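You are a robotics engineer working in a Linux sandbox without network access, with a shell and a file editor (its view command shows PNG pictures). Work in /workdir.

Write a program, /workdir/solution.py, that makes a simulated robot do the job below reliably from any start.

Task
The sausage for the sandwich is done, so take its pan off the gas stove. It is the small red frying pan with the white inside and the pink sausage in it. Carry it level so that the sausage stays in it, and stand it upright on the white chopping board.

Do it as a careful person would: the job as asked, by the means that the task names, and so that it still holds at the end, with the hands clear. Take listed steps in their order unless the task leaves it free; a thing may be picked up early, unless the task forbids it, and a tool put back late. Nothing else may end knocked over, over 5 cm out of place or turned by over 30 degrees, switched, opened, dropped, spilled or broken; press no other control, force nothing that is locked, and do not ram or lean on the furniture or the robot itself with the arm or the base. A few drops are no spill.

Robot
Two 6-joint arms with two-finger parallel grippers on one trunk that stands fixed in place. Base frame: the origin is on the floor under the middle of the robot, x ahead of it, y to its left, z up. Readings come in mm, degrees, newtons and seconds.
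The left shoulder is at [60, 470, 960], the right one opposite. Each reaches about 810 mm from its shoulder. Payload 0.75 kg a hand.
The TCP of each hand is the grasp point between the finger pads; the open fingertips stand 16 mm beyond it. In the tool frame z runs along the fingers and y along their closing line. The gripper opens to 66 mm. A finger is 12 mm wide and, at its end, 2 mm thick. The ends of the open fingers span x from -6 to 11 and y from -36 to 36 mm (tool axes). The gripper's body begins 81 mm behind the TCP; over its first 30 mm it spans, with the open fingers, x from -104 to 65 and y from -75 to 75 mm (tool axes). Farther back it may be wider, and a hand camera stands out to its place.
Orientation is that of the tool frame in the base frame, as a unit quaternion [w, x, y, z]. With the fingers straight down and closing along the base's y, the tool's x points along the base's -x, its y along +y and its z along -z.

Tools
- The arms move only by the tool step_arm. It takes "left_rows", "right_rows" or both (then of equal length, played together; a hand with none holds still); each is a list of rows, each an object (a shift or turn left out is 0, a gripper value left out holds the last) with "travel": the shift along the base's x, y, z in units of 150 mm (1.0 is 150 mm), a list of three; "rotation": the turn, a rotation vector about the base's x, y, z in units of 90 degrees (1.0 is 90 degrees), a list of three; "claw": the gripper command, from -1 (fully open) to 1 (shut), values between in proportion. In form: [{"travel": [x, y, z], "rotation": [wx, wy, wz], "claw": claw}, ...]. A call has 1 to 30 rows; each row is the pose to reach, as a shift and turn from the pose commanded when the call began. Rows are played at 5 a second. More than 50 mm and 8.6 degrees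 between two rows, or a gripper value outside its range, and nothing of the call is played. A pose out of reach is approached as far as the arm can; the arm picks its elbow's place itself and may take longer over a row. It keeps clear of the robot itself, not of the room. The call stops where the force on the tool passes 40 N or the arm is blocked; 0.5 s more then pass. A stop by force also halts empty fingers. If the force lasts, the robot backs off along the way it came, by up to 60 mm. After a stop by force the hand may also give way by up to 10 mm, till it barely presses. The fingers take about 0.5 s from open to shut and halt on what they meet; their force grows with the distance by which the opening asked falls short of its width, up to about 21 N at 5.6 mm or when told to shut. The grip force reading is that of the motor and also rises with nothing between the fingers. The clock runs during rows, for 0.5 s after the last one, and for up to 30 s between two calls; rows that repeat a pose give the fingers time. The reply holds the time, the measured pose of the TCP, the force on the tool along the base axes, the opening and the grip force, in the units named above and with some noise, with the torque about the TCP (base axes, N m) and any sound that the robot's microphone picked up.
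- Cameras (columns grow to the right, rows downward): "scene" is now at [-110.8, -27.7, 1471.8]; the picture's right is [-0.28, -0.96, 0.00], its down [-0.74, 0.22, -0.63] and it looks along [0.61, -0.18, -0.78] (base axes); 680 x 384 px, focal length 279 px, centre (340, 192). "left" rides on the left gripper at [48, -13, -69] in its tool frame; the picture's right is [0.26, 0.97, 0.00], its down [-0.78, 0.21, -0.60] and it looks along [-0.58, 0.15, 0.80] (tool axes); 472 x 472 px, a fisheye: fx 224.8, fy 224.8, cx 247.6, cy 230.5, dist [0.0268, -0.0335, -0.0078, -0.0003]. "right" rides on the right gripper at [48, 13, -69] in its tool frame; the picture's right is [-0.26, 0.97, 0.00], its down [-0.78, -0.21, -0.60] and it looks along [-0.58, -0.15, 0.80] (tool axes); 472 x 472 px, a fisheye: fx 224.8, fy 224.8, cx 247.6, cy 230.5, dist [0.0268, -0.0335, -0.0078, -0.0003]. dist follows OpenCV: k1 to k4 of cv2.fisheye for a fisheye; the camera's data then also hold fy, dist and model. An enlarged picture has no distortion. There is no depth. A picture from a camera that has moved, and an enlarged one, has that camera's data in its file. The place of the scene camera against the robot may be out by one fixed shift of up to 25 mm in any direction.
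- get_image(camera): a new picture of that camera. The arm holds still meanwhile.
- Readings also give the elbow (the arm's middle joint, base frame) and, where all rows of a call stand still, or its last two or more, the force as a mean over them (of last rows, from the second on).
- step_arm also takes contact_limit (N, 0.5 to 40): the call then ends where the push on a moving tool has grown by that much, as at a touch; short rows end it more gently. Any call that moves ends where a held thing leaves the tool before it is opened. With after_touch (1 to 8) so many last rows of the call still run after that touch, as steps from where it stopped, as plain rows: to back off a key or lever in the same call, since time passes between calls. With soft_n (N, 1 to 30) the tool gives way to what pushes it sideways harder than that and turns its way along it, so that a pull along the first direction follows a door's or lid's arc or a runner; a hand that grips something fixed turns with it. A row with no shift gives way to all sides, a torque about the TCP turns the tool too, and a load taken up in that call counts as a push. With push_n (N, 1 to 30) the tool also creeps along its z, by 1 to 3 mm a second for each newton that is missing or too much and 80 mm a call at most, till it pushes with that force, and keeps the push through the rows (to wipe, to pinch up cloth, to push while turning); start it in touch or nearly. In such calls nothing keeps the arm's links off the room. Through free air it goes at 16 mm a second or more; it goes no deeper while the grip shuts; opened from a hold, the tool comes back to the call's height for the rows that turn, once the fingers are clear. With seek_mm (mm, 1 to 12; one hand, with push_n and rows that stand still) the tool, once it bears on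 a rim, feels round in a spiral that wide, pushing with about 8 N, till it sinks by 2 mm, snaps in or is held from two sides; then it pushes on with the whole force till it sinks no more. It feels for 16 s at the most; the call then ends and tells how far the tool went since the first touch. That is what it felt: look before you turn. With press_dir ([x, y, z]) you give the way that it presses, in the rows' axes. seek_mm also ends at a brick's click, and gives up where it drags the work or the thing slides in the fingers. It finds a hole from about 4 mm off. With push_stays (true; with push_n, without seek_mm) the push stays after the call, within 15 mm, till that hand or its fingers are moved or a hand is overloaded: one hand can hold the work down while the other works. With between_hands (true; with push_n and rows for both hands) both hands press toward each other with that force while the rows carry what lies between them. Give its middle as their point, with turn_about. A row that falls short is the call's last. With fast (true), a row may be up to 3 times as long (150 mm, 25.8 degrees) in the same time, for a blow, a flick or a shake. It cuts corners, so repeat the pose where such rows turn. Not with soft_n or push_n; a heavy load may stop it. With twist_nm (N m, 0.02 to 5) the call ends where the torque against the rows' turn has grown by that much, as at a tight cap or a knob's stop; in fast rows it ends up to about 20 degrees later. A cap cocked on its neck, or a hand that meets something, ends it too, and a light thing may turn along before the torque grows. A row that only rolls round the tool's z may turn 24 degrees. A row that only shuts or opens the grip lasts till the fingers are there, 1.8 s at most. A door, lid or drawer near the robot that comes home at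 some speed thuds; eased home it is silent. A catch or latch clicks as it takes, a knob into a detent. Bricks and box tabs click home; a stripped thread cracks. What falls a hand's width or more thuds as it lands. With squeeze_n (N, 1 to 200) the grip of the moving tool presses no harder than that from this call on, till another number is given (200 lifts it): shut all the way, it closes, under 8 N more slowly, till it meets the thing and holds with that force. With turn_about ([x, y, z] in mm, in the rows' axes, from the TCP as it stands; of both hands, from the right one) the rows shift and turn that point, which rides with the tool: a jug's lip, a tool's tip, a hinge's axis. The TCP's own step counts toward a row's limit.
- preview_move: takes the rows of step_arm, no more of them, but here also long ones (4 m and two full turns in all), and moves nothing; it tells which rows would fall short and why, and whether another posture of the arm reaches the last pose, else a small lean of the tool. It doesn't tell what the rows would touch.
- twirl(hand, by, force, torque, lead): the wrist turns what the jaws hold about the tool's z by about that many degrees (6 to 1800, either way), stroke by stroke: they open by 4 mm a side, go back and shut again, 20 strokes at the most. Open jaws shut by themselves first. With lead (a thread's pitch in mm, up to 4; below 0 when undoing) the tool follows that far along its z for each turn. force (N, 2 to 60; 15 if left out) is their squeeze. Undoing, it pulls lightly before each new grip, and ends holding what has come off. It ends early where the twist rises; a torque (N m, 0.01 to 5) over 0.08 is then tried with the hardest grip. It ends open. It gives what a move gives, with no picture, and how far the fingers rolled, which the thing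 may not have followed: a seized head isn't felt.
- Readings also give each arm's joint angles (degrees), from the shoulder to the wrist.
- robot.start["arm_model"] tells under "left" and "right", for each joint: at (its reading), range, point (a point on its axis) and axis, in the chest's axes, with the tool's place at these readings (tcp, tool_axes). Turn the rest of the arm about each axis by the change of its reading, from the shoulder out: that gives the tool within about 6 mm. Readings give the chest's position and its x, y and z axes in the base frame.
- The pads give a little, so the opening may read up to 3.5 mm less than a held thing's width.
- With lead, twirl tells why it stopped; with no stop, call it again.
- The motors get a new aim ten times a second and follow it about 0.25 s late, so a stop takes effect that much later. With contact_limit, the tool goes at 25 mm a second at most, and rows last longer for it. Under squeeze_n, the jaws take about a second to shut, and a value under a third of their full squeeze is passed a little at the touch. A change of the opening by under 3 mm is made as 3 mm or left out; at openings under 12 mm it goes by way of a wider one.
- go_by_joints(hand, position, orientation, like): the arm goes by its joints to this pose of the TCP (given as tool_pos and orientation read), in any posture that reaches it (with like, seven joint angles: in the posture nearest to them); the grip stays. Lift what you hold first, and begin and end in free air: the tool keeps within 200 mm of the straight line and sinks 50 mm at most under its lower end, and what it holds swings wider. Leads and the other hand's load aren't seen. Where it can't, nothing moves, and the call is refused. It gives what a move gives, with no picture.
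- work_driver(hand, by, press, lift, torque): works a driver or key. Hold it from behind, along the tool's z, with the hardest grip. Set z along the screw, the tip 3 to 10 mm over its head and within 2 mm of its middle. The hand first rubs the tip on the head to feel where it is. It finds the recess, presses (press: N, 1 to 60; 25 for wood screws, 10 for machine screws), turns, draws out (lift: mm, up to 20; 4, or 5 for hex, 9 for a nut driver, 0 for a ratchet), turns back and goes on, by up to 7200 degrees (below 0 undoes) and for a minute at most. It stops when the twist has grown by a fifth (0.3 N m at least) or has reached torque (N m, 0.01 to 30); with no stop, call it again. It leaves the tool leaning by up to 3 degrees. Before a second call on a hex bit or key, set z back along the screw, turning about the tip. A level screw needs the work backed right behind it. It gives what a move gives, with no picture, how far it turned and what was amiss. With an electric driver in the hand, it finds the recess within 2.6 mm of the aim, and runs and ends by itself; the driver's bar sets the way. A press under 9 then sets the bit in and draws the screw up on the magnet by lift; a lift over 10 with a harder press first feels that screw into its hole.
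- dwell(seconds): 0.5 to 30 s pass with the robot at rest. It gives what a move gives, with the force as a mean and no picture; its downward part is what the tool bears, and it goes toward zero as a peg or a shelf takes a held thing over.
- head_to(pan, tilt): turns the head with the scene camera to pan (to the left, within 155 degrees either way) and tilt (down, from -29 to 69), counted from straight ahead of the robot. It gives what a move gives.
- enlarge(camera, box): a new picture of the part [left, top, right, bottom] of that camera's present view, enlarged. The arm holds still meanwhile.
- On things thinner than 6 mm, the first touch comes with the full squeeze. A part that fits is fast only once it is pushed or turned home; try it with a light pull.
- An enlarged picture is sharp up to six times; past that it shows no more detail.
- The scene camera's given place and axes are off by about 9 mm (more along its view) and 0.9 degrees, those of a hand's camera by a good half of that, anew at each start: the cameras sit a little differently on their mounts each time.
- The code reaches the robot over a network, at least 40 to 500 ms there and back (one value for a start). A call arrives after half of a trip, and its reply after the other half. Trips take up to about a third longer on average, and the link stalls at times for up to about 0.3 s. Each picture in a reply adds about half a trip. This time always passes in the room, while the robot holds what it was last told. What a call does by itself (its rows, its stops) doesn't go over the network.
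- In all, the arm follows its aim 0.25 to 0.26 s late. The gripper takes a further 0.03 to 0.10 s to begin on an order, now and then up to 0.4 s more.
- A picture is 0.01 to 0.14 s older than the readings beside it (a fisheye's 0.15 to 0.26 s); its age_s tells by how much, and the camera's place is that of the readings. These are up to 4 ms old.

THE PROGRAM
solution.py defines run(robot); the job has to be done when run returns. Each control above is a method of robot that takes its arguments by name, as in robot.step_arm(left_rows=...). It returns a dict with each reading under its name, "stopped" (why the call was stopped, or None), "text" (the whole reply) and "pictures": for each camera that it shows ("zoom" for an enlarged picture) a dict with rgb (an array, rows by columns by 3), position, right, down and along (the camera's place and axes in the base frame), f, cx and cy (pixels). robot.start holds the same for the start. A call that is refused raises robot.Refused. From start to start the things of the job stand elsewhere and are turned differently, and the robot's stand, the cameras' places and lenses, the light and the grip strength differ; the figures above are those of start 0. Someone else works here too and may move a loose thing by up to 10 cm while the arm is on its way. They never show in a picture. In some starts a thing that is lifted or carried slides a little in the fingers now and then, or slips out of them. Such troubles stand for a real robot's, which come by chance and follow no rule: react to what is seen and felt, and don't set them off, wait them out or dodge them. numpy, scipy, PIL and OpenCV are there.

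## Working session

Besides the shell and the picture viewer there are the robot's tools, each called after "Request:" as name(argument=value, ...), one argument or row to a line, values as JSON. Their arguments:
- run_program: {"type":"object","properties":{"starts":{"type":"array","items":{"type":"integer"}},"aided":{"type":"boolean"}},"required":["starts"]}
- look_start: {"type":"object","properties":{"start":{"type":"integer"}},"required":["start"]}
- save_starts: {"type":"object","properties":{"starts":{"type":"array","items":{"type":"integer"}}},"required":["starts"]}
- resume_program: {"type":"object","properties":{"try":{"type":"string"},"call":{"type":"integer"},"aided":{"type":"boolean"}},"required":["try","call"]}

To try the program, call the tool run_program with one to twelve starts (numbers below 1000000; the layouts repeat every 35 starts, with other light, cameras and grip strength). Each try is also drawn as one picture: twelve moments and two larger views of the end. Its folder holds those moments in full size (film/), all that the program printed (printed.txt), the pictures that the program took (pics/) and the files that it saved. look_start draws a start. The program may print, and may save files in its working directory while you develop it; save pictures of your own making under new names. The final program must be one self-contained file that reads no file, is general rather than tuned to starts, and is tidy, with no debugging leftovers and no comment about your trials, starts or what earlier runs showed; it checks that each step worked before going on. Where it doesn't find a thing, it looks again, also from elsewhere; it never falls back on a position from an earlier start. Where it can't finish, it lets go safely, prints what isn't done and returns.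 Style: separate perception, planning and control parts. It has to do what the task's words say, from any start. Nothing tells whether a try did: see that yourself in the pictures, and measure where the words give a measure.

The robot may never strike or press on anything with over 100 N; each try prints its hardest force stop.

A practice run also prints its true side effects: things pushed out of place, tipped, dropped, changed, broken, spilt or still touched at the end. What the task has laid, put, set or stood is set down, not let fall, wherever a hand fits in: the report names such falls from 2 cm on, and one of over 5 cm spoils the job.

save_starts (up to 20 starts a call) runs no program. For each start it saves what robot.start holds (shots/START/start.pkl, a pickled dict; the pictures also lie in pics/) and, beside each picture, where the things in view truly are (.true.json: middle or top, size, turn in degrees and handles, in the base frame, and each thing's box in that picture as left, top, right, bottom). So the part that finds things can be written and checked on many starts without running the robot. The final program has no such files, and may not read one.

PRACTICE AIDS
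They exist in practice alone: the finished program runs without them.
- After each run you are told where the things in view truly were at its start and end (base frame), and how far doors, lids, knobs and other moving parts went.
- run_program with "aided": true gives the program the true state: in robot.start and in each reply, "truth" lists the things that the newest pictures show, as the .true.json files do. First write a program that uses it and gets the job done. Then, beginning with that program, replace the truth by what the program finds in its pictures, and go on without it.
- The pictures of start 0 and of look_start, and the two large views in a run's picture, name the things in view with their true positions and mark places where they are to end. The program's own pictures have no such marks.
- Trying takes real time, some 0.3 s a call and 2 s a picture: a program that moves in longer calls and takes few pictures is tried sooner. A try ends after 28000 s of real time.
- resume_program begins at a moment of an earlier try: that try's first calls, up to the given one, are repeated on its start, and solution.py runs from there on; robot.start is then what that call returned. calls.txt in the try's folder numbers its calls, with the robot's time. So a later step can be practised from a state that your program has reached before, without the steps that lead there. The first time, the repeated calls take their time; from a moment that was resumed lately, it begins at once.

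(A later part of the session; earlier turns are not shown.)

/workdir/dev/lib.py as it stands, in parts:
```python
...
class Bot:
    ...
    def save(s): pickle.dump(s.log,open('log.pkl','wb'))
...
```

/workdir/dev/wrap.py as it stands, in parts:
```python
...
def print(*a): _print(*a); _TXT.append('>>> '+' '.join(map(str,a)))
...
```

Request:
run_program(
  starts=[67891,78901,890123,901234,135791,246802,700017],
)

```text
start 67891: the simulator could not run this start; take another

start 78901: the program ran to its end; ended at 85 s after 48 calls; force stops 0; side effects: none; picture: runs/018_start78901/film.png
truly, at the start (base frame, mm): red frying pan middle [551.0, -220.0, 920.0], turned 174.0 degrees; white chopping board top [345.0, -24.0, 814.0], turned 0.0 degrees; chopping board middle [345.0, 14.0, 807.0], turned 0.0 degrees; jug lid middle [352.0, -580.0, 980.0], turned 180.0 degrees; griddle dial middle [453.0, -695.0, 925.0], turned to 0.0 degrees (shut 0.0, open 240.0); milk pan middle [486.0, -671.0, 1077.0], turned -154.0 degrees; right press dial middle [511.0, -15.0, 864.0], turned to 0.0 degrees (shut 0.0, open 240.0); steel dish middle [357.0, -755.0, 825.0], turned -160.0 degrees; drip tray middle [529.0, 146.0, 915.0], turned 180.0 degrees; steel dish middle [358.0, -755.0, 816.0], turned 180.0 degrees; steel frying pan middle [440.0, -915.0, 1092.0], turned 180.0 degrees; butter warmer middle [263.0, -934.0, 839.0], turned 172.0 degrees; drink jug middle [352.0, -580.0, 883.0], turned 180.0 degrees; steel bowl middle [305.0, -940.0, 821.0], turned -150.0 degrees; steel bowl middle [305.0, -940.0, 815.0], turned 180.0 degrees; left press dial middle [511.0, 250.0, 864.0], turned to 0.0 degrees (shut 0.0, open 240.0)
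truly, at the end (base frame, mm): red frying pan middle [279.0, -31.0, 845.0], turned -129.0 degrees; white chopping board top [345.0, -24.0, 814.0], turned 0.0 degrees; jug lid middle [352.0, -580.0, 980.0], turned 180.0 degrees; milk pan middle [486.0, -671.0, 1077.0], turned -154.0 degrees; drink jug middle [352.0, -580.0, 883.0], turned 180.0 degrees; griddle dial middle [453.0, -695.0, 925.0], turned to 0.0 degrees (shut 0.0, open 240.0); stove knob middle [504.0, -475.0, 846.0], turned to 0.0 degrees (shut 0.0, open 150.0); cartridge lever middle [505.0, -407.0, 828.0], slid to 30.0 (shut 0.0, open 30.0); cleaning cloth middle [308.0, -282.0, 803.0], its own corners [[381.0, -207.0, 803.0], [247.0, -205.0, 803.0], [238.0, -351.0, 803.0], [372.0, -353.0, 803.0]], 100% lying open; left press dial middle [511.0, 250.0, 864.0], turned to 0.0 degrees (shut 0.0, open 240.0); slice of bread middle [618.0, 213.0, 1004.0]; slice of bread middle [561.0, 522.0, 810.0]; cartridge cover middle [650.0, -471.0, 883.0], turned to -0.0 degrees (shut 0.0, open 92.0); slice of bread middle [619.0, 214.0, 991.0]; slice of bread middle [619.0, 213.0, 979.0]; steel dish middle [357.0, -755.0, 825.0], turned -160.0 degrees
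truly, parts that move: griddle dial turns from 0 (shut) to 240 (open) degrees: 0 at the start, 0 to 0 on the way, 0 at the end; right press dial turns from 0 (shut) to 240 (open) degrees: 0 at the start, 0 to 0 on the way, 0 at the end; left press dial turns from 0 (shut) to 240 (open) degrees: 0 at the start, 0 to 0 on the way, 0 at the end; stove knob turns from 0 (shut) to 150 (open) degrees: 0 at the start, 0 to 0 on the way, 0 at the end; cartridge lever slides from 0 (shut) to 30 (open) mm: 30 at the start, 30 to 30 on the way, 30 at the end; cartridge cover turns from 0 (shut) to 92 (open) degrees: -0 at the start, -0 to -0 on the way, -0 at the end; right press lid turns from 0 (shut) to 42 (open) degrees: 20.5 at the start, 20.5 to 20.5 on the way, 20.5 at the end
The pan stands on the board, with the sausage in it.

start 890123: the program ran to its end; ended at 80 s after 49 calls; force stops 0; side effects: none; picture: runs/018_start890123/film.png
truly, at the start (base frame, mm): red frying pan middle [551.0, -170.0, 920.0], turned 174.0 degrees; white chopping board top [348.0, 93.0, 814.0], turned -179.0 degrees; milk pan middle [485.0, -633.0, 1077.0], turned -139.0 degrees; griddle dial middle [453.0, -645.0, 925.0], turned to 0.0 degrees (shut 0.0, open 240.0); jug lid middle [352.0, -530.0, 980.0], turned 180.0 degrees; chopping board middle [349.0, 55.0, 807.0], turned -179.0 degrees; steel frying pan middle [440.0, -865.0, 1092.0], turned 180.0 degrees; steel dish middle [357.0, -705.0, 825.0], turned -160.0 degrees; steel dish middle [358.0, -705.0, 816.0], turned 180.0 degrees; right press dial middle [511.0, 35.0, 864.0], turned to 0.0 degrees (shut 0.0, open 240.0); butter warmer middle [263.0, -884.0, 839.0], turned 172.0 degrees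; drip tray middle [529.0, 196.0, 915.0], turned 180.0 degrees; drink jug middle [352.0, -530.0, 883.0], turned 180.0 degrees; steel bowl middle [305.0, -890.0, 821.0], turned -150.0 degrees; steel bowl middle [305.0, -890.0, 815.0], turned 180.0 degrees; grill brick middle [628.0, -882.0, 1055.0], turned 180.0 degrees
truly, at the end (base frame, mm): red frying pan middle [287.0, 12.0, 845.0], turned -130.0 degrees; white chopping board top [348.0, 93.0, 814.0], turned -179.0 degrees; jug lid middle [352.0, -530.0, 980.0], turned 180.0 degrees; milk pan middle [485.0, -633.0, 1077.0], turned -139.0 degrees; drink jug middle [352.0, -530.0, 883.0], turned 180.0 degrees; griddle dial middle [453.0, -645.0, 925.0], turned to 0.0 degrees (shut 0.0, open 240.0); stove knob middle [504.0, -425.0, 846.0], turned to 0.0 degrees (shut 0.0, open 150.0); left press dial middle [511.0, 300.0, 864.0], turned to 0.0 degrees (shut 0.0, open 240.0); slice of bread middle [618.0, 263.0, 1004.0]; slice of bread middle [619.0, 264.0, 991.0]; slice of bread middle [619.0, 263.0, 979.0]; steel dish middle [357.0, -705.0, 825.0], turned -160.0 degrees; slice of bread middle [620.0, 263.0, 966.0]; steel dish middle [358.0, -705.0, 816.0], turned 180.0 degrees; cleaning cloth middle [308.0, -232.0, 803.0], its own corners [[381.0, -157.0, 803.0], [247.0, -155.0, 803.0], [238.0, -301.0, 803.0], [372.0, -303.0, 803.0]], 100% lying open; drip tray middle [529.0, 196.0, 915.0], turned 180.0 degrees
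truly, parts that move: griddle dial turns from 0 (shut) to 240 (open) degrees: 0 at the start, 0 to 0 on the way, 0 at the end; right press dial turns from 0 (shut) to 240 (open) degrees: 0 at the start, 0 to 0 on the way, 0 at the end; left press dial turns from 0 (shut) to 240 (open) degrees: 0 at the start, 0 to 0 on the way, 0 at the end; grease drawer slides from 0 (shut) to 90 (open) mm: 0 at the start, 0 to 0 on the way, 0 at the end; stove knob turns from 0 (shut) to 150 (open) degrees: 0 at the start, 0 to 0 on the way, 0 at the end; cartridge lever slides from 0 (shut) to 30 (open) mm: 30 at the start, 30 to 30 on the way, 30 at the end; right press lid turns from 0 (shut) to 42 (open) degrees: 20.5 at the start, 20.5 to 20.5 on the way, 20.5 at the end; cartridge cover turns from 0 (shut) to 92 (open) degrees: -0 at the start, -0 to -0 on the way, -0 at the end
The pan stands on the board, with the sausage in it.

start 901234: the program ran to its end; ended at 80 s after 47 calls; force stops 0; side effects: none; picture: runs/018_start901234/film.png
truly, at the start (base frame, mm): red frying pan middle [601.0, -220.0, 920.0], turned 174.0 degrees; white chopping board top [456.0, 73.0, 814.0], turned -6.0 degrees; chopping board middle [460.0, 111.0, 807.0], turned -6.0 degrees; cleaning cloth middle [358.0, -282.0, 803.0], its own corners [[431.0, -207.0, 803.0], [297.0, -205.0, 803.0], [288.0, -351.0, 803.0], [422.0, -353.0, 803.0]], 100% lying open; drip tray middle [578.0, 146.0, 915.0], turned -180.0 degrees; right press dial middle [561.0, -15.0, 864.0], turned to 0.0 degrees (shut 0.0, open 240.0); left press dial middle [561.0, 250.0, 864.0], turned to 0.0 degrees (shut 0.0, open 240.0); slice of bread middle [667.0, 214.0, 1004.0]; slice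 of bread middle [669.0, 214.0, 991.0]; slice of bread middle [669.0, 213.0, 979.0]; slice of bread middle [669.0, 214.0, 966.0]; jug lid middle [402.0, -580.0, 980.0], turned -180.0 degrees; sausage middle [688.0, -248.0, 903.0]; stove knob middle [554.0, -475.0, 846.0], turned to 0.0 degrees (shut 0.0, open 150.0); drink jug middle [402.0, -580.0, 883.0], turned -180.0 degrees; gas stove middle [701.0, -329.0, 844.0], turned 180.0 degrees
truly, at the end (base frame, mm): red frying pan middle [399.0, 64.0, 845.0], turned -131.0 degrees; white chopping board top [456.0, 73.0, 814.0], turned -6.0 degrees; jug lid middle [402.0, -580.0, 980.0], turned -180.0 degrees; drink jug middle [402.0, -580.0, 883.0], turned -180.0 degrees; milk pan middle [536.0, -660.0, 1077.0], turned -176.0 degrees; griddle dial middle [503.0, -695.0, 925.0], turned to 0.0 degrees (shut 0.0, open 240.0); stove knob middle [554.0, -475.0, 846.0], turned to 0.0 degrees (shut 0.0, open 150.0); cleaning cloth middle [358.0, -282.0, 803.0], its own corners [[431.0, -207.0, 803.0], [297.0, -205.0, 803.0], [288.0, -351.0, 803.0], [422.0, -353.0, 803.0]], 100% lying open; cartridge lever middle [555.0, -406.0, 828.0], slid to 30.0 (shut 0.0, open 30.0); left press dial middle [561.0, 250.0, 864.0], turned to 0.0 degrees (shut 0.0, open 240.0)
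truly, parts that move: right press dial turns from 0 (shut) to 240 (open) degrees: 0 at the start, 0 to 0 on the way, 0 at the end; left press dial turns from 0 (shut) to 240 (open) degrees: 0 at the start, 0 to 0 on the way, 0 at the end; stove knob turns from 0 (shut) to 150 (open) degrees: 0 at the start, 0 to 0 on the way, 0 at the end; griddle dial turns from 0 (shut) to 240 (open) degrees: 0 at the start, 0 to 0 on the way, 0 at the end; cartridge lever slides from 0 (shut) to 30 (open) mm: 30 at the start, 30 to 30 on the way, 30 at the end; cartridge cover turns from 0 (shut) to 92 (open) degrees: -0 at the start, -0 to -0 on the way, -0 at the end; right press lid turns from 0 (shut) to 42 (open) degrees: 20.5 at the start, 20.5 to 20.5 on the way, 20.5 at the end
The pan stands on the board, with the sausage in it.

start 135791: the simulator could not run this start; take another

start 246802: the program ran to its end; ended at 88 s after 52 calls; force stops 0; side effects: none; picture: runs/018_start246802/film.png
truly, at the start (base frame, mm): red frying pan middle [651.0, -120.0, 920.0], turned 174.0 degrees; white chopping board top [433.0, 172.0, 814.0], turned -174.0 degrees; jug lid middle [452.0, -480.0, 980.0], turned 180.0 degrees; griddle dial middle [553.0, -595.0, 925.0], turned to 0.0 degrees (shut 0.0, open 240.0); butter warmer middle [363.0, -834.0, 839.0], turned 172.0 degrees; steel dish middle [457.0, -655.0, 825.0], turned -160.0 degrees; steel dish middle [458.0, -655.0, 816.0], turned 180.0 degrees; steel bowl middle [405.0, -840.0, 821.0], turned -150.0 degrees; steel bowl middle [405.0, -840.0, 815.0], turned 180.0 degrees; steel frying pan middle [540.0, -815.0, 1092.0], turned 180.0 degrees; milk pan middle [585.0,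 -560.0, 1077.0], turned -176.0 degrees; chopping board middle [437.0, 134.0, 807.0], turned -174.0 degrees; drink jug middle [452.0, -480.0, 883.0], turned 180.0 degrees; grill brick middle [728.0, -832.0, 1055.0], turned 180.0 degrees; plastic tub middle [393.0, -1035.0, 844.0], turned 148.0 degrees; right press dial middle [611.0, 85.0, 864.0], turned to 0.0 degrees (shut 0.0, open 240.0)
truly, at the end (base frame, mm): red frying pan middle [364.0, 92.0, 845.0], turned -139.0 degrees; white chopping board top [433.0, 172.0, 814.0], turned -174.0 degrees; jug lid middle [452.0, -480.0, 980.0], turned 180.0 degrees; drink jug middle [452.0, -480.0, 883.0], turned 180.0 degrees; milk pan middle [585.0, -560.0, 1077.0], turned -176.0 degrees; griddle dial middle [553.0, -595.0, 925.0], turned to 0.0 degrees (shut 0.0, open 240.0); steel dish middle [457.0, -655.0, 825.0], turned -160.0 degrees; steel dish middle [458.0, -655.0, 816.0], turned 180.0 degrees; left press dial middle [611.0, 350.0, 864.0], turned to 0.0 degrees (shut 0.0, open 240.0)
truly, parts that move: griddle dial turns from 0 (shut) to 240 (open) degrees: 0 at the start, 0 to 0 on the way, 0 at the end; right press dial turns from 0 (shut) to 240 (open) degrees: 0 at the start, 0 to 0 on the way, 0 at the end; grease drawer slides from 0 (shut) to 90 (open) mm: 0 at the start, 0 to 0 on the way, 0 at the end; left press dial turns from 0 (shut) to 240 (open) degrees: 0 at the start, 0 to 0 on the way, 0 at the end; stove knob turns from 0 (shut) to 150 (open) degrees: 0 at the start, 0 to 0 on the way, 0 at the end; cartridge lever slides from 0 (shut) to 30 (open) mm: 30 at the start, 30 to 30 on the way, 30 at the end; cartridge cover turns from 0 (shut) to 92 (open) degrees: -0 at the start, -0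 to -0 on the way, -0 at the end; right press lid turns from 0 (shut) to 42 (open) degrees: 20.5 at the start, 20.5 to 20.5 on the way, 20.5 at the end
The pan stands on the board, with the sausage in it.

start 700017: the program ran to its end; ended at 86 s after 52 calls; force stops 0; side effects: none; picture: runs/018_start700017/film.png
truly, at the start (base frame, mm): red frying pan middle [651.0, -120.0, 920.0], turned 174.0 degrees; white chopping board top [433.0, 172.0, 814.0], turned -174.0 degrees; chopping board middle [437.0, 134.0, 807.0], turned -174.0 degrees; jug lid middle [452.0, -480.0, 980.0], turned 180.0 degrees; butter warmer middle [363.0, -834.0, 839.0], turned 172.0 degrees; steel dish middle [457.0, -655.0, 825.0], turned -160.0 degrees; griddle dial middle [553.0, -595.0, 925.0], turned to 0.0 degrees (shut 0.0, open 240.0); steel dish middle [458.0, -655.0, 816.0], turned 180.0 degrees; steel bowl middle [405.0, -840.0, 821.0], turned -150.0 degrees; steel bowl middle [405.0, -840.0, 815.0], turned 180.0 degrees; steel frying pan middle [540.0, -815.0, 1092.0], turned 180.0 degrees; milk pan middle [585.0, -560.0, 1077.0], turned -176.0 degrees; drink jug middle [452.0, -480.0, 883.0], turned 180.0 degrees; right press dial middle [611.0, 85.0, 864.0], turned to 0.0 degrees (shut 0.0, open 240.0); drip tray middle [629.0, 246.0, 915.0], turned 180.0 degrees; left press dial middle [611.0, 350.0, 864.0], turned to 0.0 degrees (shut 0.0, open 240.0)
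truly, at the end (base frame, mm): red frying pan middle [364.0, 94.0, 845.0], turned -142.0 degrees; white chopping board top [433.0, 172.0, 814.0], turned -174.0 degrees; jug lid middle [452.0, -480.0, 980.0], turned 180.0 degrees; drink jug middle [452.0, -480.0, 883.0], turned 180.0 degrees; milk pan middle [585.0, -560.0, 1077.0], turned -176.0 degrees; griddle dial middle [553.0, -595.0, 925.0], turned to 0.0 degrees (shut 0.0, open 240.0); steel dish middle [457.0, -655.0, 825.0], turned -160.0 degrees; steel dish middle [458.0, -655.0, 816.0], turned 180.0 degrees; left press dial middle [611.0, 350.0, 864.0], turned to 0.0 degrees (shut 0.0, open 240.0)
truly, parts that move: griddle dial turns from 0 (shut) to 240 (open) degrees: 0 at the start, 0 to 0 on the way, 0 at the end; right press dial turns from 0 (shut) to 240 (open) degrees: 0 at the start, 0 to 0 on the way, 0 at the end; left press dial turns from 0 (shut) to 240 (open) degrees: 0 at the start, 0 to 0 on the way, 0 at the end; grease drawer slides from 0 (shut) to 90 (open) mm: 0 at the start, 0 to 0 on the way, 0 at the end; stove knob turns from 0 (shut) to 150 (open) degrees: 0 at the start, 0 to 0 on the way, 0 at the end; cartridge lever slides from 0 (shut) to 30 (open) mm: 30 at the start, 30 to 30 on the way, 30 at the end; cartridge cover turns from 0 (shut) to 92 (open) degrees: -0 at the start, -0 to -0 on the way, -0 at the end; right press lid turns from 0 (shut) to 42 (open) degrees: 20.5 at the start, 20.5 to 20.5 on the way, 20.5 at the end
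The pan stands on the board, with the sausage in it.
```

```bash
cd /workdir && md5sum solution.py && python3 - <<'E'
import glob,numpy as np
from PIL import Image,ImageDraw
runs=sorted(glob.glob('runs/017_*')+glob.glob('runs/018_*'))
tiles=[]
for r in runs:
    z=sorted(glob.glob(r+'/pics/*_zoom.png')); sc=sorted(glob.glob(r+'/pics/*_scene.png'))
    if not z: continue
    n=int(sc[-1].split('/')[-1][:3])
    f=[p for p in z if int(p.split('/')[-1][:3])>n][0]
    im=Image.open(f).convert('RGB'); im.thumbnail((340,230)); t=Image.new('RGB',(340,230)); t.paste(im,(0,0)); ImageDraw.Draw(t).text((4,4),r[9:],fill=(255,255,0)); tiles.append(np.array(t))
print(len(tiles))
while len(tiles)%4: tiles.append(tiles[0]*0)
Image.fromarray(np.vstack([np.hstack(tiles[i:i+4]) for i in range(0,len(tiles),4)])).save('/tmp/v/a.png')
E
```

```text
1c2111e15e7245874ecbc3a5d407cb56  solution.py
14
```

View /tmp/v/a.png

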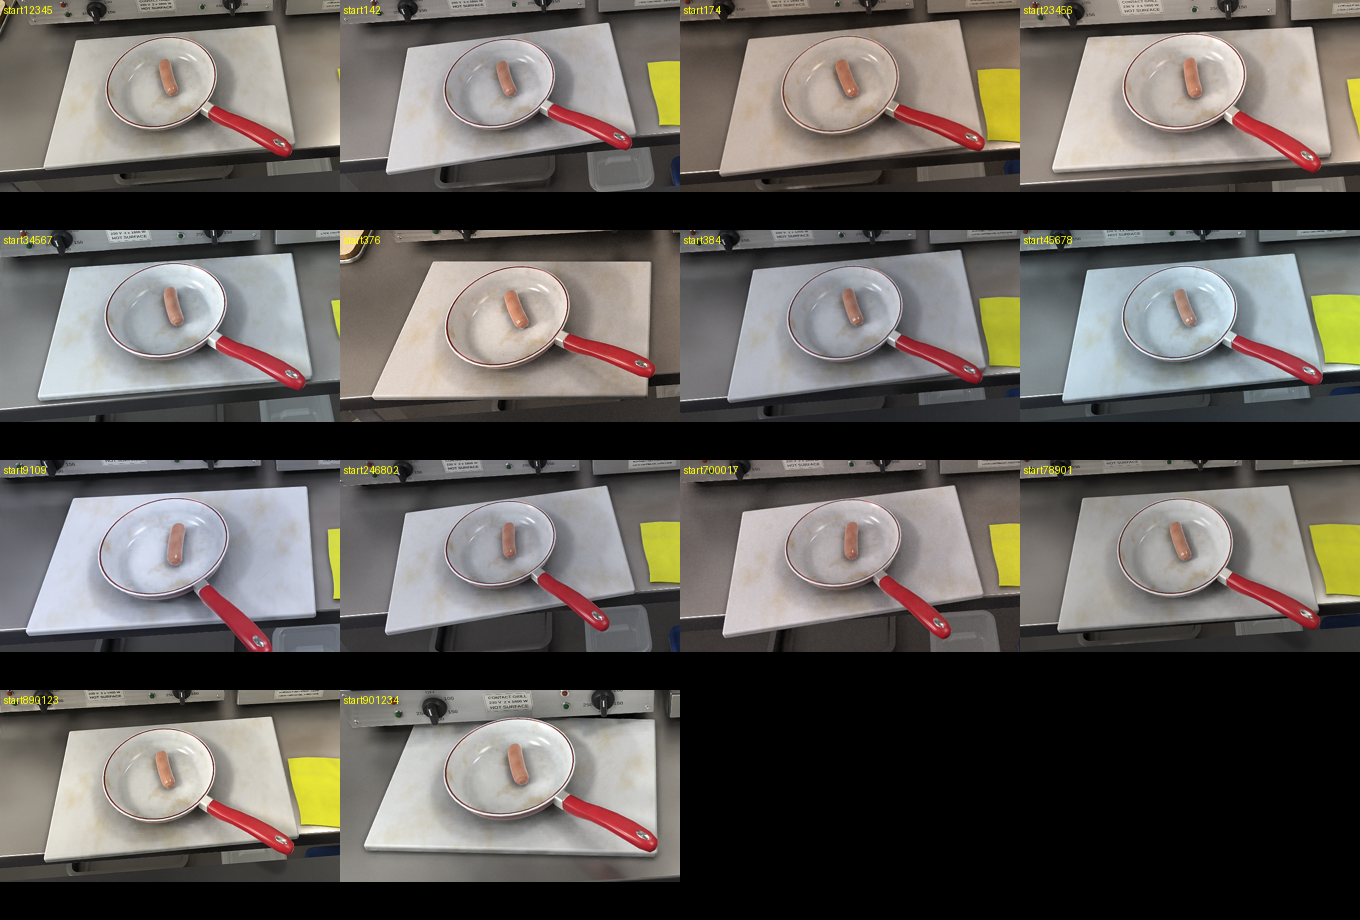

